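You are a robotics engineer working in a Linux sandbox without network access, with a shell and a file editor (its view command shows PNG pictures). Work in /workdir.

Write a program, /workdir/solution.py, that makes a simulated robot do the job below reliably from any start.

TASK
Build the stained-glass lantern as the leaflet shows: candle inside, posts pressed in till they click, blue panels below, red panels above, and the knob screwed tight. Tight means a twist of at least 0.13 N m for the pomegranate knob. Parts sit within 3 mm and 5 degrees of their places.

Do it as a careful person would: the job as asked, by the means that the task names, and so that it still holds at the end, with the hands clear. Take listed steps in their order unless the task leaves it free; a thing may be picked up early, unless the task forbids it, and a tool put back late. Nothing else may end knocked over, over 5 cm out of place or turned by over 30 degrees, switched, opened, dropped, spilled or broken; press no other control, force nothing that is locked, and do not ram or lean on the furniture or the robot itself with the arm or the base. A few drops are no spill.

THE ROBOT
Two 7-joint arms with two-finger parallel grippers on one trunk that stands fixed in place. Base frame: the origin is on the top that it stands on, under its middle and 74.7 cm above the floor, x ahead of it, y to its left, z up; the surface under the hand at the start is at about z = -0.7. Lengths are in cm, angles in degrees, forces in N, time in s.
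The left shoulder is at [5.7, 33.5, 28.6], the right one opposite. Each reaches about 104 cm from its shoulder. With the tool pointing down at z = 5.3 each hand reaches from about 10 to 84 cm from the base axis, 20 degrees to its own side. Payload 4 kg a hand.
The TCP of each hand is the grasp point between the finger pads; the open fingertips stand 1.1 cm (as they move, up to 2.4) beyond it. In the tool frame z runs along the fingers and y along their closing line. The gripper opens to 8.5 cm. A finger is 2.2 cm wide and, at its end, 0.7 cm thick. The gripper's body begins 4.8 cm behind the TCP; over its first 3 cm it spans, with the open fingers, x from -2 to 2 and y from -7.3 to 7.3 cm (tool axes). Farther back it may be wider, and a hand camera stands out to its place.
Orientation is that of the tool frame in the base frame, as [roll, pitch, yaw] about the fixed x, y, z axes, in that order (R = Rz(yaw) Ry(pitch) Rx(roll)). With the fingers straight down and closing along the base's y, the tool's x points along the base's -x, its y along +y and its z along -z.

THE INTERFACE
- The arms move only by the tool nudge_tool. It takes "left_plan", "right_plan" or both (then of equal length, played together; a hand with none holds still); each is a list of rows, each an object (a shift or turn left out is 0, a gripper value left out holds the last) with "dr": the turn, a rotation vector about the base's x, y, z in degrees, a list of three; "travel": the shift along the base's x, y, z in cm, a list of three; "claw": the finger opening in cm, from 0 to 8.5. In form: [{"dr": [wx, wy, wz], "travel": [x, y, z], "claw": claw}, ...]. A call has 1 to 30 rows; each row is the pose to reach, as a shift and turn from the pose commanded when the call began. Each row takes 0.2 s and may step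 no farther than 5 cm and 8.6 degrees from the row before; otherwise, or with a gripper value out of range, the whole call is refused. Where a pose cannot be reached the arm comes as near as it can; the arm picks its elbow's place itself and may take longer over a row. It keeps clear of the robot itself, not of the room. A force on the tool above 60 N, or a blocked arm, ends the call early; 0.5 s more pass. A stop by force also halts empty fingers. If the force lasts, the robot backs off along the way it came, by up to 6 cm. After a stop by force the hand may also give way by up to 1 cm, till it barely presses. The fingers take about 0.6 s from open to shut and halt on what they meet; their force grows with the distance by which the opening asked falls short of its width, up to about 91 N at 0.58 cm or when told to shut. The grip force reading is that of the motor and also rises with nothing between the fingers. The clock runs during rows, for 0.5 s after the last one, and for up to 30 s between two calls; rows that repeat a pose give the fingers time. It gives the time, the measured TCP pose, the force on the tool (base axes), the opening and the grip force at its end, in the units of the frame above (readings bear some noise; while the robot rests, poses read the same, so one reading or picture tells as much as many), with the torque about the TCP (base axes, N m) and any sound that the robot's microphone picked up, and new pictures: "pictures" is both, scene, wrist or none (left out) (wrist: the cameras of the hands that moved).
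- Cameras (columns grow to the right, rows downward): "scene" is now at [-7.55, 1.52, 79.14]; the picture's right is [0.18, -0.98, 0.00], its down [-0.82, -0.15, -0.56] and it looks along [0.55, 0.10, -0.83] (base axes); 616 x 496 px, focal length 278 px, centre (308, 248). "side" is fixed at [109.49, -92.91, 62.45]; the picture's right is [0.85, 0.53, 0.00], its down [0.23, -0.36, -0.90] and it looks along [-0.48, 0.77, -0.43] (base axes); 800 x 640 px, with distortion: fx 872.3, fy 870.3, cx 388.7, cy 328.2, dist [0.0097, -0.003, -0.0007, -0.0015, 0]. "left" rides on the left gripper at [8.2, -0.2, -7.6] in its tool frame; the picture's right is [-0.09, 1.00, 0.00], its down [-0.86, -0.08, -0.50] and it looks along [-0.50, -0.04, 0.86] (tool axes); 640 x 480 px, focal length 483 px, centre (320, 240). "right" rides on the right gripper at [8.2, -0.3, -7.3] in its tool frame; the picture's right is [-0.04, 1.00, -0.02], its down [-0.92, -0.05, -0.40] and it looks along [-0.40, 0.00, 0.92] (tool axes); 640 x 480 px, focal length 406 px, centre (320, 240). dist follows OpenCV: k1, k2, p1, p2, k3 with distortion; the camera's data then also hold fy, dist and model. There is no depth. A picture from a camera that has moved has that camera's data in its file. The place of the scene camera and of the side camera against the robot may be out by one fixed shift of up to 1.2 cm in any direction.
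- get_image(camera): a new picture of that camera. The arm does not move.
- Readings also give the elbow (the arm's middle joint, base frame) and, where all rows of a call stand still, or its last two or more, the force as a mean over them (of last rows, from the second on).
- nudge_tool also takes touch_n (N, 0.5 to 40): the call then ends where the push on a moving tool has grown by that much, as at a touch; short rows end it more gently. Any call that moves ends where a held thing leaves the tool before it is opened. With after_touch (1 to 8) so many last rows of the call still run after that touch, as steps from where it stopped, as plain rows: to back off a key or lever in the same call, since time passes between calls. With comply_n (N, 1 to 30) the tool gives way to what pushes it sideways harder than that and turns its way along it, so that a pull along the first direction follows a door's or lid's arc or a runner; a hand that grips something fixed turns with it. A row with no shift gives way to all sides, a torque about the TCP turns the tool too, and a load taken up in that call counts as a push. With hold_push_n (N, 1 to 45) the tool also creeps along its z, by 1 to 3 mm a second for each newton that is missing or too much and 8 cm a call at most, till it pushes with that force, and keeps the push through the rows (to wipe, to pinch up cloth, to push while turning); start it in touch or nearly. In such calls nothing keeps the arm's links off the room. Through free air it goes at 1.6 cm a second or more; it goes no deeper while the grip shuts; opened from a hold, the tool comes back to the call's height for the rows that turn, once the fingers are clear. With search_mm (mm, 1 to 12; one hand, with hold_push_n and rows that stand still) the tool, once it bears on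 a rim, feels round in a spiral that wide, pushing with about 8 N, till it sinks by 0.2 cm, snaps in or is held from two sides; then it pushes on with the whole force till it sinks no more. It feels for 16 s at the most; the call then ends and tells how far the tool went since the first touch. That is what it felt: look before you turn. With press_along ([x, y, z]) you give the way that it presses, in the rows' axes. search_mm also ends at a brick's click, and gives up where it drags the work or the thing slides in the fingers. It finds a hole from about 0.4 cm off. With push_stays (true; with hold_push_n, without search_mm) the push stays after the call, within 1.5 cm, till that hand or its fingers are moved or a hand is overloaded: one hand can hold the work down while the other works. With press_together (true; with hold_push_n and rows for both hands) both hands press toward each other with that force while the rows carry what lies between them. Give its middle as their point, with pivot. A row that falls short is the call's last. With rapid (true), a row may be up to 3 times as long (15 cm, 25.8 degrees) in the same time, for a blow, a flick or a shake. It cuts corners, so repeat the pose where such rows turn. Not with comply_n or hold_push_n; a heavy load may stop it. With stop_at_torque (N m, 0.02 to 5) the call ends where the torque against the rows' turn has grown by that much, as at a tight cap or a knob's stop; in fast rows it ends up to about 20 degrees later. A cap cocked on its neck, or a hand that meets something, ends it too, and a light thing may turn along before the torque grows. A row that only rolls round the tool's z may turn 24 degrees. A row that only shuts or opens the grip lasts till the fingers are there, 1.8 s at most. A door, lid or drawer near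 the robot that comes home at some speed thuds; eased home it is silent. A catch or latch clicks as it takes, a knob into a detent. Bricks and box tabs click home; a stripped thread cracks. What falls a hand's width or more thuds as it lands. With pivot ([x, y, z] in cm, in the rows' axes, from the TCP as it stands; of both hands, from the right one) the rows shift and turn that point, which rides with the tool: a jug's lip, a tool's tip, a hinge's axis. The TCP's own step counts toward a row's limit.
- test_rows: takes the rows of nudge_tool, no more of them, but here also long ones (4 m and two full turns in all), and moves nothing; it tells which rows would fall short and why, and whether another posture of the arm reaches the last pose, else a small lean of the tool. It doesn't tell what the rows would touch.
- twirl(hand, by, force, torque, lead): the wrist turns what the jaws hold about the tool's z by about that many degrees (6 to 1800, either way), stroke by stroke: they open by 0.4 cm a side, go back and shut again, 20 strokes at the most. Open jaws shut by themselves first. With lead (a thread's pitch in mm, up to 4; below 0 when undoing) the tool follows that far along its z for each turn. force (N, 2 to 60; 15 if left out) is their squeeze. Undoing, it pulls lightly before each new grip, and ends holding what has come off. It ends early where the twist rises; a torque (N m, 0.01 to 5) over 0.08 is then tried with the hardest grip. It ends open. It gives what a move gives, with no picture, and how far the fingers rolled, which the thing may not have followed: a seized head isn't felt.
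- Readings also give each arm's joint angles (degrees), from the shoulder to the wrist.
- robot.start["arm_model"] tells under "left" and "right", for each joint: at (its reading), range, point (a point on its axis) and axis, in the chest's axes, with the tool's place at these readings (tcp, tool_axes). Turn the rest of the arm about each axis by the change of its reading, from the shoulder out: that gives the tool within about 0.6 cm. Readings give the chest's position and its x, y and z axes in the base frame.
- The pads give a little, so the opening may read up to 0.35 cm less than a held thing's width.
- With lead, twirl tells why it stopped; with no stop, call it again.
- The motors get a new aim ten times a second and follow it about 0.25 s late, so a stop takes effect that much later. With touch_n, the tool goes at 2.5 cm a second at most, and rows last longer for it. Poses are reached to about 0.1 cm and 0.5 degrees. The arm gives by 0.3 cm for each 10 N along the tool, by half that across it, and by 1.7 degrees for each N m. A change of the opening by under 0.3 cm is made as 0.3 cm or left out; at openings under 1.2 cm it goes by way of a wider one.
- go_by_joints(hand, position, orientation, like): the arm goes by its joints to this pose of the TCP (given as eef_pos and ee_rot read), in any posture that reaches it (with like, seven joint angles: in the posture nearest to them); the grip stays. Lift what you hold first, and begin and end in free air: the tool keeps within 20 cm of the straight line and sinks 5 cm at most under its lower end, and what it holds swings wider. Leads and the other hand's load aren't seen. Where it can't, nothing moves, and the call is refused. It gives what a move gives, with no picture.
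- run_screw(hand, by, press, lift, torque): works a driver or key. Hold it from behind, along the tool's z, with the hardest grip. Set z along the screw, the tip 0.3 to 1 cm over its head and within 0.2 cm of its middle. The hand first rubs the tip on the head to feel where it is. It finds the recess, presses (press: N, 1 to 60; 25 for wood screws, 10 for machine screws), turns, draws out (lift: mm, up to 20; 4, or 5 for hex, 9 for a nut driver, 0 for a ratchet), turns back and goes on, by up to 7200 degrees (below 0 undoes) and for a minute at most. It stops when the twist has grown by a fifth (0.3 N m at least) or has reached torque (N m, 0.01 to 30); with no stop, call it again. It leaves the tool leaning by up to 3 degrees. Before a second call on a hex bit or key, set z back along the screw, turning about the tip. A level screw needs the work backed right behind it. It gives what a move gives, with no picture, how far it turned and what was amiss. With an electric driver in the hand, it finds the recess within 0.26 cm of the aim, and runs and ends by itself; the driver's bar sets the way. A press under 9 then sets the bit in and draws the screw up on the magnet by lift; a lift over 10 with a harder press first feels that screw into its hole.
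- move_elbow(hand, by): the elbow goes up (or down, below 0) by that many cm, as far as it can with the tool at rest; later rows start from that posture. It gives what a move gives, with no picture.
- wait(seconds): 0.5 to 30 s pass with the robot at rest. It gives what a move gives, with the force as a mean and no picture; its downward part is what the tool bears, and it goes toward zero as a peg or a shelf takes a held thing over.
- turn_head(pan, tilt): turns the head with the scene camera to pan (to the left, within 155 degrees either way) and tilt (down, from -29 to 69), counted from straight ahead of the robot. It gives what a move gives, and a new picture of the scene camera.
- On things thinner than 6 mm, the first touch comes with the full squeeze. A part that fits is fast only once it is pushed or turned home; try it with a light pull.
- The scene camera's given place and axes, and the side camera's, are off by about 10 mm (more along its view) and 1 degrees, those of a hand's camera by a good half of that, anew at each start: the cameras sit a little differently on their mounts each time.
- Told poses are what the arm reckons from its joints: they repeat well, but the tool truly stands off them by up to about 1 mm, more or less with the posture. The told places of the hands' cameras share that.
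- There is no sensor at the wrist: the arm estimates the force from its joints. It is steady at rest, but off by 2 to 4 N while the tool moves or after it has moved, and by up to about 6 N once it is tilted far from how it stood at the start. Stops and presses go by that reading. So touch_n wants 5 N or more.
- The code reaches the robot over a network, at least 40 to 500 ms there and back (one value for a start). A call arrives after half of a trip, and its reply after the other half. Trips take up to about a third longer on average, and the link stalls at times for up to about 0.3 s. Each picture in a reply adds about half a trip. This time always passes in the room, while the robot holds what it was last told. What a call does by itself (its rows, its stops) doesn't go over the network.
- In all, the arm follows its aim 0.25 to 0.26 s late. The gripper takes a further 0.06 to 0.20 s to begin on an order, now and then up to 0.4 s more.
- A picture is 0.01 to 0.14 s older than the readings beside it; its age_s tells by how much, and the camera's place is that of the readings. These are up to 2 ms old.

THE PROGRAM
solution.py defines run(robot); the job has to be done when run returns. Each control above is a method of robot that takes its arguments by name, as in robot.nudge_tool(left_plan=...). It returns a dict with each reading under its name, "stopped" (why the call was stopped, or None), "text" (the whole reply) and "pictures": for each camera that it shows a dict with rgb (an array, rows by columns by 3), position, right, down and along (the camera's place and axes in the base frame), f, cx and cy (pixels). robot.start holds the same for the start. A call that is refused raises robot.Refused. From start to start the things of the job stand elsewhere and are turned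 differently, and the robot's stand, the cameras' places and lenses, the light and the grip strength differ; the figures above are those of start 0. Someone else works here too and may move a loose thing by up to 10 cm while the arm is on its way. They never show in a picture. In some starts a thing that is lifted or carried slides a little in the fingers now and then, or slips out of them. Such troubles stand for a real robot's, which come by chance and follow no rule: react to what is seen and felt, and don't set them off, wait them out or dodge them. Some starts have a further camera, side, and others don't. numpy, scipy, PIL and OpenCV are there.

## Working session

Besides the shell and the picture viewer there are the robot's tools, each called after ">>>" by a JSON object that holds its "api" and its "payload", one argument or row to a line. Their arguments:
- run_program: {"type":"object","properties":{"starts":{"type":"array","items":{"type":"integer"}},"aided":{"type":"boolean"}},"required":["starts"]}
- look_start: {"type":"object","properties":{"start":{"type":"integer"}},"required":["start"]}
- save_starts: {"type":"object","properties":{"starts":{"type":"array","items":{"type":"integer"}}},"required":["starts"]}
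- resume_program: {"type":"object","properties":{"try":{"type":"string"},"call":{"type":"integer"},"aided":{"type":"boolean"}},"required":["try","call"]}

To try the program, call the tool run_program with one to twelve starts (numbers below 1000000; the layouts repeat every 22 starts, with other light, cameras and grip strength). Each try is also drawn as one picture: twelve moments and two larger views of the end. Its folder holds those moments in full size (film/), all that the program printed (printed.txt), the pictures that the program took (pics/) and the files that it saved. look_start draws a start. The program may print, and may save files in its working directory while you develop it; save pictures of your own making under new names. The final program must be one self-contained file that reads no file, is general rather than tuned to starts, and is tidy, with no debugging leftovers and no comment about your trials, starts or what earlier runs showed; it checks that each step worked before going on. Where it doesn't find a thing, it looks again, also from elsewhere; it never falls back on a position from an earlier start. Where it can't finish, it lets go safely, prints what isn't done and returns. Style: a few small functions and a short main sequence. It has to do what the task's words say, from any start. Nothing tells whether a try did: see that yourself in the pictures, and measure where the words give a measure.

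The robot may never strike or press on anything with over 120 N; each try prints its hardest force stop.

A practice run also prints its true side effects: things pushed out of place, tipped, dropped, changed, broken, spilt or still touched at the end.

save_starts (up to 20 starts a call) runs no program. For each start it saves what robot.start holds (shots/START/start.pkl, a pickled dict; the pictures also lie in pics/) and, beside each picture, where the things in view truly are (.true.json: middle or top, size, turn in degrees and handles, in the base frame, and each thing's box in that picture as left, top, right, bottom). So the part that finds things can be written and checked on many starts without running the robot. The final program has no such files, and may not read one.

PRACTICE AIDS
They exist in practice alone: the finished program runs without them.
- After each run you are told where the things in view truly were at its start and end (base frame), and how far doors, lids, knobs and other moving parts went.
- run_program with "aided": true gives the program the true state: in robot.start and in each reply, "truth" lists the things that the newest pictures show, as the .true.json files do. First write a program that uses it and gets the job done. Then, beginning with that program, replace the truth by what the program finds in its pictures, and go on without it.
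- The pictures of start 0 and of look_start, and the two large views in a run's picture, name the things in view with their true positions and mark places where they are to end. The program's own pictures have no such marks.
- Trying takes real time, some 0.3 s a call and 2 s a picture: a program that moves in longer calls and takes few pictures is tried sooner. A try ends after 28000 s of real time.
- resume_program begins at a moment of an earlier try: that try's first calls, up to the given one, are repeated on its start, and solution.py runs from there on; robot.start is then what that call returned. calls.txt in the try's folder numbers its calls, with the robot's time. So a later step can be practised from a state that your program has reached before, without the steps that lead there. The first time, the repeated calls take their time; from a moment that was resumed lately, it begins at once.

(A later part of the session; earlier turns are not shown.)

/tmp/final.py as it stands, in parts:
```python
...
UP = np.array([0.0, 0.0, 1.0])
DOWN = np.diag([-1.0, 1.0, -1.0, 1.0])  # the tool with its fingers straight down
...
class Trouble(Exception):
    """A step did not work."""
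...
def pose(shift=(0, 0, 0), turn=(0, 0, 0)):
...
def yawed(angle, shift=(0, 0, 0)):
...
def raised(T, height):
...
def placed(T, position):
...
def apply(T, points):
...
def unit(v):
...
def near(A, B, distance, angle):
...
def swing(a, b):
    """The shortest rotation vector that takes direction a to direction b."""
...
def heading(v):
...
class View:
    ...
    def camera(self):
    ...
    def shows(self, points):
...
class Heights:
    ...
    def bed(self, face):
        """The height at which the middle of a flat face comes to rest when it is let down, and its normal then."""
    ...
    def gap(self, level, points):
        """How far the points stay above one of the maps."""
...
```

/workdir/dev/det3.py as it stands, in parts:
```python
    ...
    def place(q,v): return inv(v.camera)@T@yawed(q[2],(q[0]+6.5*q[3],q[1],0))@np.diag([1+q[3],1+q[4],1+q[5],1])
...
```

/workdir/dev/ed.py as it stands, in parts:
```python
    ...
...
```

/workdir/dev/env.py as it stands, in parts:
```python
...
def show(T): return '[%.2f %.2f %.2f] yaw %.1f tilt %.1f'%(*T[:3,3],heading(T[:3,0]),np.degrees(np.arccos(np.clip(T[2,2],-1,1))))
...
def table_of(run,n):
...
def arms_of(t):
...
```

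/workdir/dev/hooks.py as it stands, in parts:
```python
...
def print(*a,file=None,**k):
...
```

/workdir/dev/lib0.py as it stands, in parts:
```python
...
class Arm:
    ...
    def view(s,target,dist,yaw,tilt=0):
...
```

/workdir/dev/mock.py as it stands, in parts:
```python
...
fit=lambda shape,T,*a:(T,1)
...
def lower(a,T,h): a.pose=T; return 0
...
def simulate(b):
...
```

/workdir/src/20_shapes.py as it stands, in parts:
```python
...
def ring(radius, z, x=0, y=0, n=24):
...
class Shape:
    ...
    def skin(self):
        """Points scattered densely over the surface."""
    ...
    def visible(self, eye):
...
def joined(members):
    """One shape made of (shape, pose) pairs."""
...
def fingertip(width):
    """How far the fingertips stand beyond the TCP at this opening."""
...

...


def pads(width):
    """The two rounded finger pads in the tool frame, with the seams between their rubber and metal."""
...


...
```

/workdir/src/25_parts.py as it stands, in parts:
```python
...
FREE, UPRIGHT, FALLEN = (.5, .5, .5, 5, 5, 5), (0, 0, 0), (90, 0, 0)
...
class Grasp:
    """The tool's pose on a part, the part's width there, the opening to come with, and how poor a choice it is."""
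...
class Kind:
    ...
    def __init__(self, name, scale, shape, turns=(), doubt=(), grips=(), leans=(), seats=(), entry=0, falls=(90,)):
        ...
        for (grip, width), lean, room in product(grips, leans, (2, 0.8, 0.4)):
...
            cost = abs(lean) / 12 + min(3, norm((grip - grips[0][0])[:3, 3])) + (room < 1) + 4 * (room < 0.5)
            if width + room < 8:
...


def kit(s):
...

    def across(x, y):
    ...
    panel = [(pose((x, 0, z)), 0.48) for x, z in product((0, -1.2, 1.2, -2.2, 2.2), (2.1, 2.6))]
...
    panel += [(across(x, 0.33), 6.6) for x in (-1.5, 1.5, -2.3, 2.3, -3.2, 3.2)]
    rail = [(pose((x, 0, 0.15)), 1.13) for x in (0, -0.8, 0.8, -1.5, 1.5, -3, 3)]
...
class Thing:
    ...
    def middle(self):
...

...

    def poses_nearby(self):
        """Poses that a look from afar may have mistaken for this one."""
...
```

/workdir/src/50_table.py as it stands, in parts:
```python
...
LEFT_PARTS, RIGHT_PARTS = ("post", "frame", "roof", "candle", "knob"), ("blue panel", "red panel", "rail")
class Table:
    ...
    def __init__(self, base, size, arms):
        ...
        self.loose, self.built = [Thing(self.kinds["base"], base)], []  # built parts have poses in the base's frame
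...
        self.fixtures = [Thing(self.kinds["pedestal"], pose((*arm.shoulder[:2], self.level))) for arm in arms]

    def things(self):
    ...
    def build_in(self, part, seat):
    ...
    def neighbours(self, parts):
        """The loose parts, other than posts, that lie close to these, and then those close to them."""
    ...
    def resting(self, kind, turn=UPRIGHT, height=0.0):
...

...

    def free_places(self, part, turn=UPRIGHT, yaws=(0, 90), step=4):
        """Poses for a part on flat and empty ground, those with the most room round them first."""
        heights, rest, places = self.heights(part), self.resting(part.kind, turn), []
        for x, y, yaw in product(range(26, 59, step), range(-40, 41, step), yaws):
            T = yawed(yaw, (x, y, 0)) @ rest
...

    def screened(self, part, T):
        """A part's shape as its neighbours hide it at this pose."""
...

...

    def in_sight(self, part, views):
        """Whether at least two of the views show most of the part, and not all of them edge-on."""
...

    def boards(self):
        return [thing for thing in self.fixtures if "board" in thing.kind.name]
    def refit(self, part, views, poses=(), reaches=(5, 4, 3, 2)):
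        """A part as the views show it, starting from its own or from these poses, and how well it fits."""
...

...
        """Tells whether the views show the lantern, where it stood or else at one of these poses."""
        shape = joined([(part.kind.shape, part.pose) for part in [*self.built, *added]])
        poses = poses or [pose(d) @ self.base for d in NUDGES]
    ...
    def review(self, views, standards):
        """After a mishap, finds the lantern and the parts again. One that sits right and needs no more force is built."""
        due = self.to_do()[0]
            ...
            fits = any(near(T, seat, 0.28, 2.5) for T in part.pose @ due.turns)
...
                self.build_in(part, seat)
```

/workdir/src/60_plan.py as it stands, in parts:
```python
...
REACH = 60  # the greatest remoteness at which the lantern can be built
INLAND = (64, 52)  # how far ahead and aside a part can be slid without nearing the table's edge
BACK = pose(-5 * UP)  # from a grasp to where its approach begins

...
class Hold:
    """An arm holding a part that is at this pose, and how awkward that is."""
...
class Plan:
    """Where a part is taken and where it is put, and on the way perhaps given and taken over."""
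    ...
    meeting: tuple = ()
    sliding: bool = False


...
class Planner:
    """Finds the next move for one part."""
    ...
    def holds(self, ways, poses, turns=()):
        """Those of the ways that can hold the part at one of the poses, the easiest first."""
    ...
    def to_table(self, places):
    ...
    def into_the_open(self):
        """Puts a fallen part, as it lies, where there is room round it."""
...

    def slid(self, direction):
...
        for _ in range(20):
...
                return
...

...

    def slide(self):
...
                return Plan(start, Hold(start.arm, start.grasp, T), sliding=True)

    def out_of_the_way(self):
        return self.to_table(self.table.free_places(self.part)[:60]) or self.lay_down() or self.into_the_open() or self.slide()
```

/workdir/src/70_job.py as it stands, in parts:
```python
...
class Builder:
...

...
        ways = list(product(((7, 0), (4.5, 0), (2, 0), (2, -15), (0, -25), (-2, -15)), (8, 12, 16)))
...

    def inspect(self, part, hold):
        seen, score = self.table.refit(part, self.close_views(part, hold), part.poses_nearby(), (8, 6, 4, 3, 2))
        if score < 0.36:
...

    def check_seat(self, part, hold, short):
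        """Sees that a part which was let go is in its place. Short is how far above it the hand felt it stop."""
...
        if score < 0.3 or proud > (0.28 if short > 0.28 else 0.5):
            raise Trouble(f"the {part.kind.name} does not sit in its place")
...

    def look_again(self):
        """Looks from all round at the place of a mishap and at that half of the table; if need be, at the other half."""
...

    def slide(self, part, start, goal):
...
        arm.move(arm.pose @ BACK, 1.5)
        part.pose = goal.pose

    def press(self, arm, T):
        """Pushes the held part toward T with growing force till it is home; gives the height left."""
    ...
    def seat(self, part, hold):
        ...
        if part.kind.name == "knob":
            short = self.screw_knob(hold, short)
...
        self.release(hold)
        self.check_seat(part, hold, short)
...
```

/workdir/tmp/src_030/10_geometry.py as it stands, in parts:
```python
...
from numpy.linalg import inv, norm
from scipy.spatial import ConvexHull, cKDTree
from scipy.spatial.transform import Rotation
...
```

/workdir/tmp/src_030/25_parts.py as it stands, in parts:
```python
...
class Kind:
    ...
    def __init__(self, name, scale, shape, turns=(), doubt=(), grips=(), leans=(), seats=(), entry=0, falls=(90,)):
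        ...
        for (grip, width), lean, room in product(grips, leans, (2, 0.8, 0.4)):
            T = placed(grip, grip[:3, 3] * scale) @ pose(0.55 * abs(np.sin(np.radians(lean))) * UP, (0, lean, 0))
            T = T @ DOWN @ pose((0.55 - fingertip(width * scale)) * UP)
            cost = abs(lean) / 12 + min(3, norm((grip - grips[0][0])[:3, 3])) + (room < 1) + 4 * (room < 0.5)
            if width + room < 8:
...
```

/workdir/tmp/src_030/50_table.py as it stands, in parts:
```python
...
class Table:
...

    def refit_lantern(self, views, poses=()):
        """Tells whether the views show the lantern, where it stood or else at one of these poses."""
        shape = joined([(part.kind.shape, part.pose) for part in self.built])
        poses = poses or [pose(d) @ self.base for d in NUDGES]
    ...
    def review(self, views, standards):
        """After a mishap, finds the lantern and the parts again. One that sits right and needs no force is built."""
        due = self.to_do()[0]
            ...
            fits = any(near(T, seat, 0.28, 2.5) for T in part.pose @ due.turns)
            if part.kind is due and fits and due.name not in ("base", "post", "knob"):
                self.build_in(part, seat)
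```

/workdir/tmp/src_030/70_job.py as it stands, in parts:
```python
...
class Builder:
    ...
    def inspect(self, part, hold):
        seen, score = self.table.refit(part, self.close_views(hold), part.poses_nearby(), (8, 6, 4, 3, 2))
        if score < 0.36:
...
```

View /tmp/m.png

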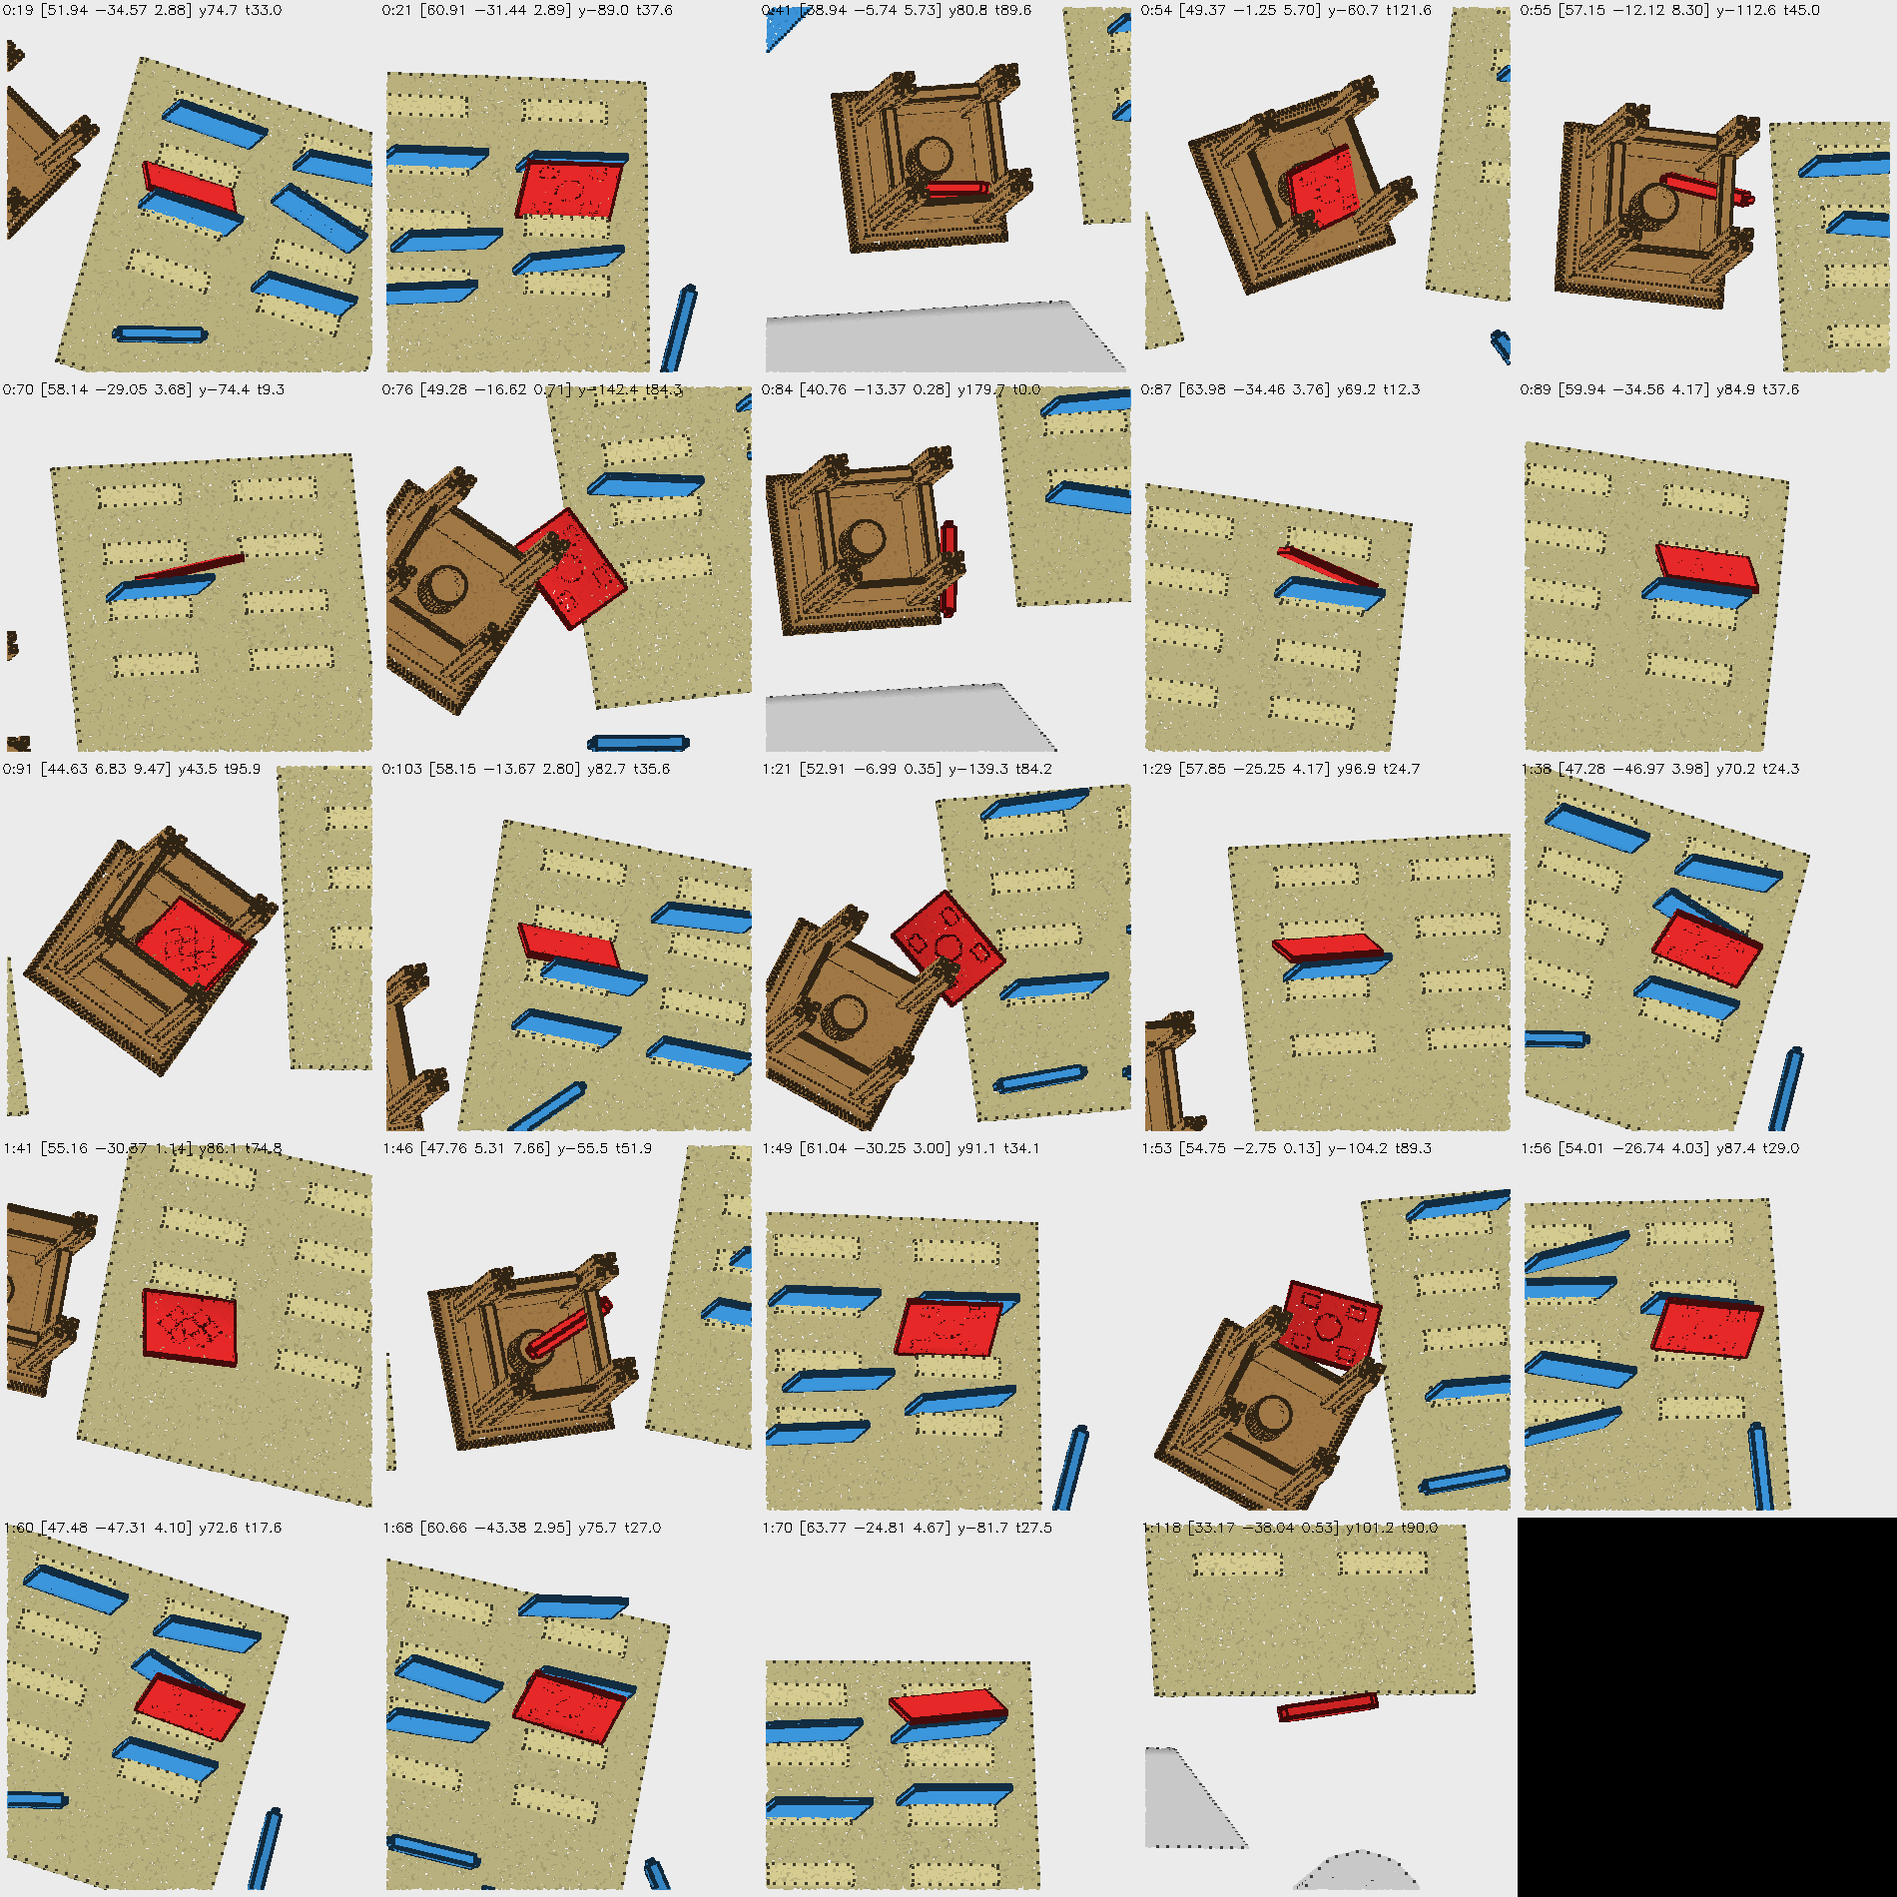

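```bash
cd /workdir; diff -r src tmp/src_030 && echo same; cat dev/ed.py; cat > tmp/e1.py <<'E'
exec(open('dev/ed.py').read())
import re
def cut(f,a,b,new):
    s=open(f).read(); i=s.index(a); j=s.index(b,i); open(f,'w').write(s[:i]+new+s[j:])
def rep(f,a,b):
    s=open(f).read(); assert s.count(a)==1,(f,a,s.count(a)); open(f,'w').write(s.replace(a,b))
P='src/60_plan.py'; J='src/70_job.py'; T='src/50_table.py'; K='src/25_parts.py'; S='src/20_shapes.py'
cut(P,'    def slid(self','    def out_of_the_way','''    def slid(self, direction):
        """The poses that a lying part goes through when it is slid along, up to where it would bump into something."""
        T, (frame, (a, b, c)) = self.part.pose, self.part.level_box()
        face = np.array(list(product(np.linspace(0.3 - a, a - 0.3, 40), np.linspace(0.3 - b, b - 0.3, 20), [-c])))
        F, limits = T @ frame, np.maximum(abs(self.part.middle[:2]) + 0.5, INLAND)
        for _ in range(20):
            F = pose(0.5 * direction) @ F
            if self.heights.gap(self.heights.close, apply(F, face)) < -0.35 or (abs(F[:2, 3]) > limits).any():
                return
            height, normal = self.heights.bed(apply(F, face))
            F = placed(pose(turn=swing(F[:3, 2], normal)) @ F, (*F[:2, 3], height + c))
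            yield F @ inv(frame)

    def touches(self):
        """The holds in which both fingertips bear on the part's upper face."""
        (frame, (a, b, c)), ways = self.part.level_box(), []
        for i, j, yaw, lean in product((0, -1, 1), (0, -1, 1) if b > 2 else [0], range(0, 360, 30 if b > 2 else 180), range(-45, 46, 15)):
            T = frame @ yawed(yaw + 90, (0.6 * a * i, 0.5 * b * j, c + 0.85)) @ tool_at(1, lean)
            ways += [Hold(arm, Grasp(T, 1, 1, 0), self.part.pose, abs(i) + abs(j) + abs(lean) / 15) for arm in self.arms]
        return self.holds(ways, [self.part.pose], [np.eye(4)]) if c < 2 and (self.part.pose @ frame)[2, 2] > 0.8 else []

    def slide(self):
        """Slides a lying part with the fingertips to the nearest place where it can be taken, or else to more room."""
        starts, ways, goals = self.touches(), [way for way in self.ways if way.grasp.cost < 5], []
        room, along = self.table.room_for(self.part), heading((self.part.pose @ self.part.level_box()[0])[:3, 0])
        for direction in apply(yawed(along), ring(1, 0, n=16)) if starts else ():
            poses = list(self.slid(direction))
            good = [bool(self.holds(ways, [T])) and not self.picks for T in poses]
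            goals += [(T, 99 - i if all(good[i:i + 3]) else room(T) - room(self.part.pose)) for i, T in enumerate(poses[1:-1])]
        for (T, gain), start in product(sorted(goals, key=last, reverse=True)[:30], starts):
            way = [placed(start.pose, p) for p in np.linspace(T[:3, 3], start.pose[:3, 3], 6)]
            if gain > 1 and all(self.holds([start], [P], [np.eye(4)]) for P in way):
                return Plan(start, Hold(start.arm, start.grasp, T), sliding=True)

''')
rep(P,'BACK = pose(','INLAND = (64, 52)  # how far ahead and aside a part can be slid without nearing the table\'s edge\nBACK = pose(')
rep(S,'def pads(width):','''def tool_at(width, lean):
    """The pose of a leaning tool whose pads have the centres of their round ends at the origin."""
    return pose(0.55 * abs(np.sin(np.radians(lean))) * UP, (0, lean, 0)) @ DOWN @ pose((0.55 - fingertip(width)) * UP)


def pads(width):''')
rep(K,'''            T = placed(grip, grip[:3, 3] * scale) @ pose(0.55 * abs(np.sin(np.radians(lean))) * UP, (0, lean, 0))
            T = T @ DOWN @ pose((0.55 - fingertip(width * scale)) * UP)
''','''            T = placed(grip, grip[:3, 3] * scale) @ tool_at(width * scale, lean)
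''')
rep(K,'''    def poses_nearby(self):''','''    def level_box(self):
        """Its bounding box, with z to the upper face and x lengthwise: the pose in its own frame, and the half sizes."""
        points = self.kind.shape.points
        z = max(np.r_[np.eye(3), -np.eye(3)], key=self.pose[2, :3].dot)
        x = np.eye(3)[(np.ptp(points, axis=0) * (z == 0)).argmax()]
        frame = pose((points.min(0) + points.max(0)) / 2)
        frame[:3, :3] = np.c_[x, np.cross(z, x), z]
        return frame, apply(inv(frame), points).max(0)

    def poses_nearby(self):''')
rep(K,'''    panel += [(across(x, 0.33)''','''    panel += [(pose((4 * i, 0, z), (0, 20 * i, 0)), 0.48) for i, z in product((1, -1), (2, 0.5, -1))]
    panel += [(across(x, 0.33)''')
cut(T,'    def free_places(self','    def screened','''    def room_for(self, part):
        """A function that tells how much room the part would have round it at a pose, less a little for the way there."""
        others = cKDTree(np.vstack([thing.points for thing in self.things() if thing is not part and thing not in self.boards()]))
        return lambda T: min(others.query(apply(T, part.kind.shape.skin[::100]))[0].min(), 8) - 0.05 * norm((T - part.pose)[:2, 3])

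    def free_places(self, part, turn=UPRIGHT, yaws=(0, 90), step=4):
        """Poses for a part on flat and empty ground, those with the most room round them first."""
        heights, rest, places = self.heights(part), self.resting(part.kind, turn), []
        for x, y, yaw in product(range(26, 59, step), range(-40, 41, step), yaws):
            T = yawed(yaw, (x, y, 0)) @ rest
            cells = heights.cells(apply(T, part.kind.shape.skin[::5]))
            ground = heights.close[cells].min()
            if heights.roomy[cells].max() < min(ground + 0.1, self.level + 1):
                places.append(raised(T, ground - self.level))
        return sorted(places, key=self.room_for(part), reverse=True)

''')
cut(T,'    def in_sight(self','    def boards','''    def hidden(self, part, camera):
        """Whether its neighbours hide much of the part from a camera."""
        eye = apply(inv(part.pose), camera[:3, 3])
        return len(self.screened(part, part.pose).visible(eye)) <= 0.55 * len(part.kind.shape.visible(eye))

    def in_sight(self, part, views):
        """Whether at least two of the views show most of the part, and not all of them edge-on."""
        cameras = [view.camera for view in views if view.shows(part.points) and not self.hidden(part, view.camera)]
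        slants = [abs(unit((camera - part.pose)[:3, 3]) @ part.pose[:3, 1]) for camera in cameras]
        return len(cameras) > 1 and ("panel" not in part.kind.name or max(slants) > 0.12)

''')
rep(T,'''        self.fixtures = [Thing(self.kinds["pedestal"]''','''        self.fastened = np.eye(4)  # the seat, in the base's frame, where a part was last pressed or screwed home
        self.fixtures = [Thing(self.kinds["pedestal"]''')
rep(T,'''One that sits right and needs no force is built."""''','''One that sits right and needs no more force is built."""''')
rep(T,'''            if part.kind is due and fits and due.name not in ("base", "post", "knob"):
''','''            fast = due.name not in ("post", "knob") or near(self.base @ self.fastened, seat, 1, 360)
            if part.kind is due and due.name != "base" and fits and fast:
''')
cut(J,'    def close_views(self','    def inspect','''    def close_views(self, part, hold):
        """Pictures from both sides of a hold, if possible from where nothing hides the part."""
        ways = list(product(((7, 0), (4.5, 0), (2, 0), (2, -15), (0, -25), (-2, -15)), (8, 12, 16)))
        sides = ([hold.tool @ pose((0, side * y, -back), (side * roll, 0, 0)) for (y, roll), back in ways] for side in (1, -1))
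        return self.views_from(hold.arm, [sorted(poses, key=lambda T: self.table.hidden(part, T @ hold.arm.mount)) for poses in sides])

''')
rep(J,'self.table.refit(part, self.close_views(hold),','self.table.refit(part, self.close_views(part, hold),')
cut(J,'    def check_seat(self','    def look_again','''    def check_seat(self, part, hold, short):
        """Sees that a part which was let go is in its place. Short is how far above it the hand felt it stop."""
        views, self.table.fastened = self.close_views(part, hold), inv(self.table.base) @ hold.pose
        self.table.refit_lantern(views, added=[Thing(part.kind, self.table.fastened)])  # a push may have shifted it
        seat = self.table.base @ self.table.fastened
        T, score = fit(self.table.screened(part, seat), seat, views, (.03, .03, .3, .5, .5, .3))
        proud = apply(T - seat, part.kind.shape.points)[:, 2].max()
        if score < 0.3 or proud > (0.28 if short > 0.28 else 0.5):
            raise Trouble(f"the {part.kind.name} does not sit in its place")
        self.table.build_in(part, seat)

''')
rep(J,'''        views, self.table.fastened = self.close_views(part, hold), inv(self.table.base) @ hold.pose
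''','''        views = self.close_views(part, hold)
''')
rep(J,'''            short = self.screw_knob(hold, short)
''','''            short = self.screw_knob(hold, short)
        self.table.fastened = inv(self.table.base) @ hold.pose
''')
rep(T,'def refit_lantern(self, views, poses=()):','def refit_lantern(self, views, poses=(), added=()):')
rep(T,'joined([(part.kind.shape, part.pose) for part in self.built])','joined([(part.kind.shape, part.pose) for part in [*self.built, *added]])')
cut(J,'    def slide(self','    def press','''    def slide(self, part, start, goal):
        arm, above = start.arm, raised(start.tool, 0.3)
        self.go(arm, above @ BACK, start.grasp.opening)
        arm.move(above, 0.5, touch_n=6)
        arm.lower(raised(above, -1), 1)
        arm.move(pose((goal.pose - start.pose)[:3, 3] * [1, 1, 0]) @ arm.pose, 0.25, hold_push_n=6, press_along=[0, 0, -1])
        arm.move(arm.pose @ BACK, 1.5)
        part.pose = goal.pose

''')
E
python tmp/e1.py; sed -i 's/b.close_views(hold)/b.close_views(part,hold)/' dev/mock.py; cat >> dev/ed.py <<'E'
def cut(f,a,b,new):
    s=open(f).read(); i=s.index(a); j=s.index(b,i); open(f,'w').write(s[:i]+new+s[j:])
def rep(f,a,b):
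    s=open(f).read(); assert s.count(a)==1,(f,a,s.count(a)); open(f,'w').write(s.replace(a,b))
P='src/60_plan.py'; J='src/70_job.py'; T='src/50_table.py'; K='src/25_parts.py'; S='src/20_shapes.py'; A='src/40_arm.py'; F='src/35_find.py'
E
export OMP_NUM_THREADS=1 OPENBLAS_NUM_THREADS=1; for s in 0 1; do cp tmp/ev$s.txt tmp/evold$s.txt; timeout 550 python dev/evdrops.py $s $(grep -hE "FAIL|LOOP" tmp/evold$s.txt | awk '{print $2}') > tmp/evf$s.txt 2>&1 & done; wait; cat tmp/evf?.txt | cut -c1-190
```

```text
same
def sub(f,a,b,n=1):
    s=open(f).read(); assert a in s,(f,a); open(f,'w').write(s.replace(a,b) if n==0 else s.replace(a,b,n))
def between(f,a,b,new):
    s=open(f).read(); i=s.index(a); j=s.index(b,i) if b else len(s); open(f,'w').write(s[:i]+new+s[j:])
0 14 FAIL post [47.44 28.71 2.08] yaw -7.1 tilt 94.9 | SLIDE(r knob [38. 25.]->[37. relay(l knob [37. 24.]->[38. no post is found where a han 48s
0 19 FAIL blue panel [51.94 -34.57 2.88] yaw 74.7 tilt 33.0 | no blue panel is found where 1s
0 21 FAIL blue panel [60.91 -31.44 2.89] yaw -89.0 tilt 37.6 | r no blue panel is found where 2s
0 36 ok candle [41.40 24.94 2.47] yaw 94.4 tilt 89.7 | SLIDE(l candle [41. 25.]->[3 l40 7s
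0 41 FAIL rail [38.94 -5.74 5.73] yaw 80.8 tilt 89.6 | no rail is found where a han 0s
0 54 FAIL blue panel [49.37 -1.25 5.70] yaw -60.7 tilt 121.6 | no blue panel is found where 0s
0 55 FAIL rail [57.15 -12.12 8.30] yaw -112.6 tilt 45.0 | no rail is found where a han 1s
0 60 FAIL post [43.98 19.22 3.12] yaw -163.9 tilt 89.9 | no post is found where a han 0s
0 70 ok red panel [58.14 -29.05 3.68] yaw -74.4 tilt 9.3 | rH[-5.5  0.   3.4]>[0.6 0.   r 7s
0 76 FAIL blue panel [49.28 -16.62 0.71] yaw -142.4 tilt 84.3 | relay(r red panel [ 57. -23. no blue panel is found where 6s
0 84 ok rail [40.76 -13.37 0.28] yaw 179.7 tilt 0.0 | SLIDE(l rail [ 41. -13.]->[  !VIEWS0 relay(l rail [ 38. -16.]->[5 r 30s
0 85 ok candle [43.18 9.54 0.90] yaw 43.0 tilt 90.0 | SLIDE(l candle [43. 10.]->[4 l50 4s
0 87 ok red panel [63.98 -34.46 3.76] yaw 69.2 tilt 12.3 | rH[-5.5  0.   3.5]>[0.6 0.   r 6s
0 89 ok red panel [59.94 -34.56 4.17] yaw 84.9 tilt 37.6 | rH[-5.3  0.   0.6]>[0.9 0.   r 6s
0 91 ok red panel [44.63 6.83 9.47] yaw 43.5 tilt 95.9 | rH[6.  0.  1.8]>[-0.3  0.    2s
0 95 FAIL post [52.92 0.90 3.36] yaw -14.9 tilt 102.1 | no post is found where a han 0s
0 103 FAIL blue panel [58.15 -13.67 2.80] yaw 82.7 tilt 35.6 | relay(r red panel [ 56. -16. no blue panel is found where 3s
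0 107 ok post [56.34 29.92 2.90] yaw -71.4 tilt 97.2 | relay(l roof [67. 42.]->[30. SLIDE(l post [56. 30.]->[56. relay(l post [56. 39.]->[46. l40 6s
1 18 LOOP post [50.90 9.05 2.60] yaw -86.7 tilt 90.0 | relay(l post [51.  9.]->[42. relay(l post [42. 36.]->[42. relay(l post [42. 36.]->[42. relay(l post [42. 36.]->[42. relay(l post [42. 3
1 21 ok blue panel [52.91 -6.99 0.35] yaw -139.3 tilt 84.2 | SLIDE(l blue panel [53. -7.] U rH[-3.2  1.5  0. ]>[-1.2  0. 8s
1 29 FAIL red panel [57.85 -25.25 4.17] yaw 96.9 tilt 24.7 | no red panel is found where  1s
1 38 ok blue panel [47.28 -46.97 3.98] yaw 70.2 tilt 24.3 | relay(r blue panel [ 47. -47 r 6s
1 41 FAIL red panel [55.16 -30.37 1.14] yaw 86.1 tilt 74.8 | SLIDE(r red panel [ 55. -30. SLIDE(r red panel [ 55. -29. SLIDE(r red panel [ 55. -28. SLIDE(r red panel [ 56. -27. SLIDE(r red p
1 43 FAIL post [44.90 14.53 2.69] yaw -149.2 tilt 93.5 | relay(l frame [57. 13.]->[58 no post is found where a han 1s
1 46 FAIL rail [47.76 5.31 7.66] yaw -55.5 tilt 51.9 | no rail is found where a han 1s
1 49 FAIL blue panel [61.04 -30.25 3.00] yaw 91.1 tilt 34.1 | rH[5.6 0.  3.5]>[1.6 0.  4.6 relay(r red panel [ 56. -20. no blue panel is found where 5s
1 53 ok blue panel [54.75 -2.75 0.13] yaw -104.2 tilt 89.3 | !VIEWS1 SLIDE(l blue panel [55. -3.] U rH[3.4 1.6 0. ]>[-1.2  0.    13s
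1 56 ok blue panel [54.01 -26.74 4.03] yaw 87.4 tilt 29.0 | rH[5.6 0.  0.4]>[1.6 0.  4.6 r 6s
1 59 LOOP post [56.90 10.81 3.54] yaw -131.1 tilt 97.6 | relay(l post [57. 11.]->[42. relay(l post [42. 36.]->[42. relay(l post [42. 36.]->[42. relay(l post [42. 36.]->[42. relay(l post [42.
1 60 ok blue panel [47.48 -47.31 4.10] yaw 72.6 tilt 17.6 | relay(r blue panel [ 47. -47 r 6s
1 67 FAIL post [58.07 -10.78 3.36] yaw -30.0 tilt 90.0 | no post is found where a han 0s
1 68 FAIL blue panel [60.66 -43.38 2.95] yaw 75.7 tilt 27.0 | relay(r red panel [ 63. -32. no blue panel is found where 4s
1 70 FAIL blue panel [63.77 -24.81 4.67] yaw -81.7 tilt 27.5 | no blue panel is found where 1s
1 79 ok post [48.88 11.89 1.43] yaw -151.8 tilt 88.3 | SLIDE(r post [49. 12.]->[42. relay(r post [42. 18.]->[42. l40 5s
1 81 ok post [44.71 6.90 3.40] yaw -98.9 tilt 88.7 | SLIDE(l post [45.  7.]->[42. SLIDE(l post [38. 11.]->[32. r40 8s
1 94 FAIL candle [40.42 27.13 1.76] yaw -153.9 tilt 68.9 | no candle is found where a h 0s
1 106 FAIL post [53.44 29.27 2.49] yaw 83.4 tilt 96.9 | no post is found where a han 1s
1 118 ok rail [33.17 -38.04 0.53] yaw 101.2 tilt 90.0 | SLIDE(r rail [ 33. -38.]->[  rH[-3.9  2.1  0. ]>[-0.8  0. 11s
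```

```bash
cd /workdir; cat > tmp/e2.py <<'E'
exec(open('dev/ed.py').read())
cut(P,'    def slide(self','    def out_of_the_way','''    def sweep(self, start, T, push):
        """The plan to move the part to T without lifting it, if the hand has room all the way."""
        if all(self.holds([start], [placed(start.pose, p)], [pose()]) for p in np.linspace(T[:3, 3], start.pose[:3, 3], 6)):
            return Plan(start, Hold(start.arm, start.grasp, T), push=push)

    def slide(self):
        """Slides a lying part with the fingertips to a place around which it can be taken, or else to more room."""
        starts, ways, goals = self.touches(), [way for way in self.ways if way.grasp.cost < 5], []
        room, along = self.table.room_for(self.part), heading((self.part.pose @ self.part.level_box()[0])[:3, 0])
        for direction in apply(yawed(along), ring(1, 0, n=16)) if starts else ():
            poses = list(self.slid(direction))
            good = [not self.picks and bool(self.holds(ways, [T])) for T in poses]
            margins = distance_transform_edt([0, *good, 0])[1:-1].clip(0, 4)
            goals += [(T, 5 * margin + room(T) - room(self.part.pose)) for T, margin in zip(poses, margins)]
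        goals = [T for T, gain in sorted(goals, key=last, reverse=True) if gain > 1]
        return next(filter(None, (self.sweep(start, T, 6) for T, start in product(goals, starts))), None)

    def shove(self):
        """Pushes a panel that leans on another thing along its length, so that its end comes free."""
        P, plans = self.part.pose, []
        if "panel" in self.kind.name and 0.6 < abs(P[2, 2]) < 0.995:
            for arm, aside, end, yaw in product(self.arms, (0, 0.5, -0.5, 1, -1), (1, -1), (90, -90)):
                F = yawed(heading(end * P[:3, 0]), P[:3, 3])
                start = Hold(arm, Grasp(inv(P) @ F @ yawed(yaw, (-7, aside, 0.55)) @ tool_at(0, 0), 0, 0, 0), P)
                T = pose(3 * F[:3, 0]) @ P
                if self.heights.gap(self.heights.close, apply(T, self.kind.shape.points * [1, 0, 0.5])) > 0:
                    plans.append(self.sweep(start, T, 0))
        return next(filter(None, plans), None)

''')
rep(P,'    sliding: bool = False\n','    push: float = None  # for a part that is not lifted: how hard the fingertips bear on it\n')
rep(P,'self.holds(ways, [self.part.pose], [np.eye(4)])','self.holds(ways, [self.part.pose], [pose()])')
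rep('src/10_geometry.py','from scipy.spatial import','from scipy.ndimage import distance_transform_edt\nfrom scipy.spatial import')
E
python tmp/e2.py; grep -n "sliding\|\.slide" src/*.py dev/*.py
```

```text
src/60_plan.py:197:        return self.to_table(self.table.free_places(self.part)[:60]) or self.lay_down() or self.into_the_open() or self.slide()
src/70_job.py:223:        if plan.sliding:
src/70_job.py:224:            return self.slide(part, plan.start, plan.goal)
src/70_job.py:258:        methods = Planner.to_seat, Planner.to_seat_by_other_hand, Planner.to_better_place, Planner.into_the_open, Planner.slide
dev/evdrops.py:4:_s=Builder.slide
dev/evdrops.py:7:Builder.slide=sl
dev/hooks.py:69:    log('  plan',p.start.arm.name,part.kind.name,('SEAT' if p.seated else 'SLIDE' if p.sliding else 'RELAY')+' HANDOVER'*bool(p.meeting),'grasp',show(p.start.grasp.pose),'open %.1f'%p.start.grasp.opening,'from',show(p.start.pose),'to',show(p.goal.pose))
dev/mock.py:33:    OUT.append(p.start.arm.name[0]+('H%s>%s'%(p.start.grasp.pose[:3,3].round(1),p.goal.grasp.pose[:3,3].round(1)) if p.meeting else '')+('%.0f'%lean if lean>1 else '') if p.seated else '%s(%s %s %s->%s)'%('HAND' if p.meeting else 'SLIDE' if p.sliding else 'relay',p.start.arm.name[0],part.kind.name,part.pose[:2,3].round(),p.goal.pose[:2,3].round())); _c(b,part,p)
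```

```bash
cd /workdir; cat > tmp/e3.py <<'E'
exec(open('dev/ed.py').read())
rep(P,'    push: float = None  # for a part that is not lifted: how hard the fingertips bear on it\n','    sliding: dict = None\n')
rep(P,'BACK = pose(','DRAG, SHOVE = dict(hold_push_n=6, press_along=[0, 0, -1]), dict(touch_n=8)  # two ways of sliding a part\nBACK = pose(')
rep(P,'def sweep(self, start, T, push):','def sweep(self, start, T, way):')
rep(P,'push=push)','sliding=way)')
rep(P,'self.sweep(start, T, 6)','self.sweep(start, T, DRAG)')
cut(P,'        P, plans = self.part.pose, []','    def out_of_the_way','''        P, plans = self.part.pose, []
        if "panel" in self.kind.name and 0.6 < abs(P[2, 2]) < 0.995:
            for arm, aside, end, yaw in product(self.arms, (0, 0.5, -0.5, 1, -1), (1, -1), (90, -90)):
                F = yawed(heading(end * P[:3, 0]), P[:3, 3])
                tool, T = F @ yawed(yaw, (-4.27 * self.table.size - 2.2, aside, 0.3)) @ tool_at(1, 0), pose(3 * F[:3, 0]) @ P
                if self.heights.gap(self.heights.close, apply(T, self.kind.shape.points * [1, 0, 0.3])) > 0:
                    plans.append(self.sweep(Hold(arm, Grasp(inv(P) @ tool, 1, 1, 0), P), T, SHOVE))
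        return next(filter(None, plans), None)

''')
cut(J,'    def slide(self','    def press','''    def slide(self, part, plan):
        arm, above = plan.start.arm, raised(plan.start.tool, 0.3)
        self.go(arm, above @ BACK, plan.start.grasp.opening)
        arm.move(above, 0.5, touch_n=6)
        if plan.sliding is DRAG:
            arm.lower(raised(above, -1), 1)
        arm.move(pose((plan.goal.pose - part.pose)[:3, 3] * [1, 1, 0]) @ arm.pose, 0.25, **plan.sliding)
        arm.move(arm.pose @ BACK, 1.5)
        part.pose = plan.goal.pose

''')
rep(J,'self.slide(part, plan.start, plan.goal)','self.slide(part, plan)')
rep(J,'''        methods = Planner.to_seat, Planner.to_seat_by_other_hand, Planner.to_better_place, Planner.into_the_open, Planner.slide
        for method, part in chain(product(methods, parts), zip(cycle([Planner.out_of_the_way]), self.table.neighbours(parts))):
''','''        methods = Planner.to_seat, Planner.to_seat_by_other_hand, Planner.to_better_place, Planner.free
        for method, part in chain(product(methods, parts), zip(cycle([Planner.out_of_the_way]), self.table.neighbours(parts))):
''')
rep(P,'''    def out_of_the_way(self):
        return self.to_table(self.table.free_places(self.part)[:60]) or self.lay_down() or self.into_the_open() or self.slide()
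''','''    def free(self):
        return self.into_the_open() or self.slide() or self.shove()

    def out_of_the_way(self):
        return self.to_table(self.table.free_places(self.part)[:60]) or self.lay_down() or self.free()
''')
rep(P,'''if c < 2 and (self.part.pose @ frame)[2, 2] > 0.8 else []''','''if a > 1.4 * c and (self.part.pose @ frame)[2, 2] > 0.8 else []''')
E
python tmp/e3.py; export OMP_NUM_THREADS=1 OPENBLAS_NUM_THREADS=1; for s in 0 1; do timeout 550 python dev/evdrops.py $s $(grep -hE "(FAIL|LOOP) (blue|red|rail)" tmp/evold$s.txt | awk '{print $2}') > tmp/evf$s.txt 2>&1 & done; wait; cat tmp/evf?.txt | cut -c1-190
```

```text
0 19 ok blue panel [51.94 -34.57 2.88] yaw 74.7 tilt 33.0 | SLIDE(r blue panel [ 52. -35 r10 r10 6s
0 21 ok blue panel [60.91 -31.44 2.89] yaw -89.0 tilt 37.6 | r SLIDE(r blue panel [ 61. -31 SLIDE(r blue panel [ 62. -34 rH[3.2 1.5 0. ]>[-1.2  0.    12s
0 41 FAIL rail [38.94 -5.74 5.73] yaw 80.8 tilt 89.6 | no rail is found where a han 1s
0 54 FAIL blue panel [49.37 -1.25 5.70] yaw -60.7 tilt 121.6 | no blue panel is found where 0s
0 55 FAIL rail [57.15 -12.12 8.30] yaw -112.6 tilt 45.0 | no rail is found where a han 1s
0 70 ok red panel [58.14 -29.05 3.68] yaw -74.4 tilt 9.3 | rH[-5.5  0.   3.4]>[0.6 0.   r 7s
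0 76 FAIL blue panel [49.28 -16.62 0.71] yaw -142.4 tilt 84.3 | relay(r red panel [ 57. -23. no blue panel is found where 6s
0 84 ok rail [40.76 -13.37 0.28] yaw 179.7 tilt 0.0 | SLIDE(l rail [ 41. -13.]->[  U relay(r rail [ 39. -18.]->[  r10 30s
0 87 ok red panel [63.98 -34.46 3.76] yaw 69.2 tilt 12.3 | rH[-5.5  0.   3.5]>[0.6 0.   r 6s
0 89 ok red panel [59.94 -34.56 4.17] yaw 84.9 tilt 37.6 | rH[-5.3  0.   0.6]>[0.9 0.   r 6s
0 91 ok red panel [44.63 6.83 9.47] yaw 43.5 tilt 95.9 | rH[6.  0.  1.8]>[-0.3  0.    2s
0 103 ok blue panel [58.15 -13.67 2.80] yaw 82.7 tilt 35.6 | SLIDE(r blue panel [ 58. -14 relay(l blue panel [ 59. -11 r 9s
1 21 ok blue panel [52.91 -6.99 0.35] yaw -139.3 tilt 84.2 | SLIDE(l blue panel [53. -7.] U rH[-3.2  1.5  0. ]>[-1.2  0. 9s
1 29 ok red panel [57.85 -25.25 4.17] yaw 96.9 tilt 24.7 | SLIDE(r red panel [ 58. -25. rH[-5.5  0.   3.4]>[0.6 0.   r 9s
1 38 ok blue panel [47.28 -46.97 3.98] yaw 70.2 tilt 24.3 | relay(r blue panel [ 47. -47 r 7s
1 41 FAIL red panel [55.16 -30.37 1.14] yaw 86.1 tilt 74.8 | SLIDE(r red panel [ 55. -30. rH[-3.2  1.5  0. ]>[0.6 0.   no red panel is found where  12s
1 46 FAIL rail [47.76 5.31 7.66] yaw -55.5 tilt 51.9 | no rail is found where a han 1s
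1 49 ok blue panel [61.04 -30.25 3.00] yaw 91.1 tilt 34.1 | rH[5.6 0.  3.5]>[1.6 0.  4.6 SLIDE(r blue panel [ 61. -30 rH[3.2 1.5 0. ]>[-1.2  0.    5s
1 53 ok blue panel [54.75 -2.75 0.13] yaw -104.2 tilt 89.3 | SLIDE(l blue panel [55. -3.] rH[3.2 1.5 0. ]>[-1.2  0.    14s
1 56 ok blue panel [54.01 -26.74 4.03] yaw 87.4 tilt 29.0 | rH[5.6 0.  0.4]>[1.6 0.  4.6 r 6s
1 60 ok blue panel [47.48 -47.31 4.10] yaw 72.6 tilt 17.6 | relay(r blue panel [ 47. -47 r 7s
1 68 ok blue panel [60.66 -43.38 2.95] yaw 75.7 tilt 27.0 | relay(r red panel [ 63. -32. SLIDE(r blue panel [ 61. -43 SLIDE(r blue panel [ 61. -40 SLIDE(r blue panel [ 62. -38 HAND(r blue pa
1 70 ok blue panel [63.77 -24.81 4.67] yaw -81.7 tilt 27.5 | SLIDE(r blue panel [ 64. -25 relay(r blue panel [ 64. -28 r 6s
1 118 ok rail [33.17 -38.04 0.53] yaw 101.2 tilt 90.0 | SLIDE(r rail [ 33. -38.]->[  rH[-3.6  2.1  0. ]>[-0.8  0. 11s
```

```bash
cd /workdir; cat > tmp/e4.py <<'E'
exec(open('dev/ed.py').read())
cut(P,'    def touches(self','    def sweep','''    def touches(self):
        """The holds in which both fingertips bear on the flat upper face of a lying part."""
        (frame, (a, b, c)), ways = self.part.level_box(), []
        if self.kind.name in RIGHT_PARTS + ("post",) and c < 2 and (self.part.pose @ frame)[2, 2] > 0.8:
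            rows, yaws = ((0, -1, 1), range(0, 360, 30)) if b > 2 else ([0], (90, -90))
            for i, j, yaw, lean in product((0, -1, 1), rows, yaws, range(-45, 46, 15)):
                grasp = Grasp(frame @ yawed(yaw, (0.6 * a * i, 0.5 * b * j, c + 0.85)) @ tool_at(1, lean), 1, 1, 0)
                ways += [Hold(arm, grasp, self.part.pose, abs(i) + abs(j) + abs(lean) / 15) for arm in self.arms]
        return self.holds(ways, [self.part.pose], [pose()])

''')
cut(S,'def tool_at','def pads','''def tool_at(width, lean):
    """The pose of a leaning tool whose pads have the centres of their round ends at the origin's height."""
    return pose(0.55 * abs(np.sin(np.radians(lean))) * UP, (0, lean, 0)) @ DOWN @ pose((0.55 - fingertip(width)) * UP)


''')
E
python tmp/e4.py; ls runs/030_start111/s*.pkl | tail -18 | head -4;  ls runs/030_start118/s*.pkl | sed -n 9,14p
cat > dev/mockstate.py <<'E'
# mockstate.py run n : mock the rest of the job from a saved state
import sys; A=sys.argv[1:]; sys.argv=['x']
exec(open('dev/mock.py').read())
t=table_of(A[0],int(A[1])); b=Builder.__new__(Builder); b.table=t; b.arms=arms_of(t)
for a in b.arms: a.joints=[0]*7; a.reply={}
_sl=Builder.slide
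def sl(b,part,p): print('slide',p.start.arm.name,show(p.start.tool),'tip',apply(p.start.grasp.pose,fingertip(1)*UP),show(part.pose),'->',show(p.goal.pose)); _sl(b,part,p)
Builder.slide=sl
t0=time.time(); print(simulate(b),'%.0fs'%(time.time()-t0))
E
export OMP_NUM_THREADS=1 OPENBLAS_NUM_THREADS=1; python dev/mockstate.py 030_start111 634 & python dev/mockstate.py 030_start118 321; wait;  python dev/mockstate.py 030_start111 563 & python dev/mockstate.py 030_start118 362; wait
```

```text
runs/030_start111/s160.pkl
runs/030_start111/s182.pkl
runs/030_start111/s205.pkl
runs/030_start111/s228.pkl
runs/030_start118/s277.pkl
runs/030_start118/s299.pkl
runs/030_start118/s321.pkl
runs/030_start118/s362.pkl
runs/030_start118/s403.pkl
runs/030_start118/s415.pkl
FAIL blue panel no blue panel is found where a hand can take it 1s
FAIL rail no rail is found where a hand can take it 3s
slide right [36.91 -34.88 4.33] yaw -3.0 tilt 165.0 tip [0.    0.142 1.046] [36.42 -34.86 0.95] yaw 87.0 tilt 0.0 -> [42.92 -35.20 0.84] yaw 87.0 tilt 0.0
SLIDE(r rail [ 36. -35.]->[ 43. -35.]) r r r r r l10 l10 r 38s
slide left [47.53 -3.53 3.40] yaw -85.7 tilt 160.8 tip [0.    0.541 0.   ] [47.45 -2.56 0.60] yaw 4.3 tilt 109.2 -> [55.93 -1.92 -0.09] yaw 6.2 tilt 83.1
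SLIDE(l blue panel [47. -3.]->[56. -2.]) U rH[-3.3  1.5  0. ]>[-1.2  0.   4.5]90 r10 r l relay(r rail [ 17. -30.]->[ 46. -40.]) r r r r r l l relay(l knob [27. 42.]->[50. 40.]) l 42s
```

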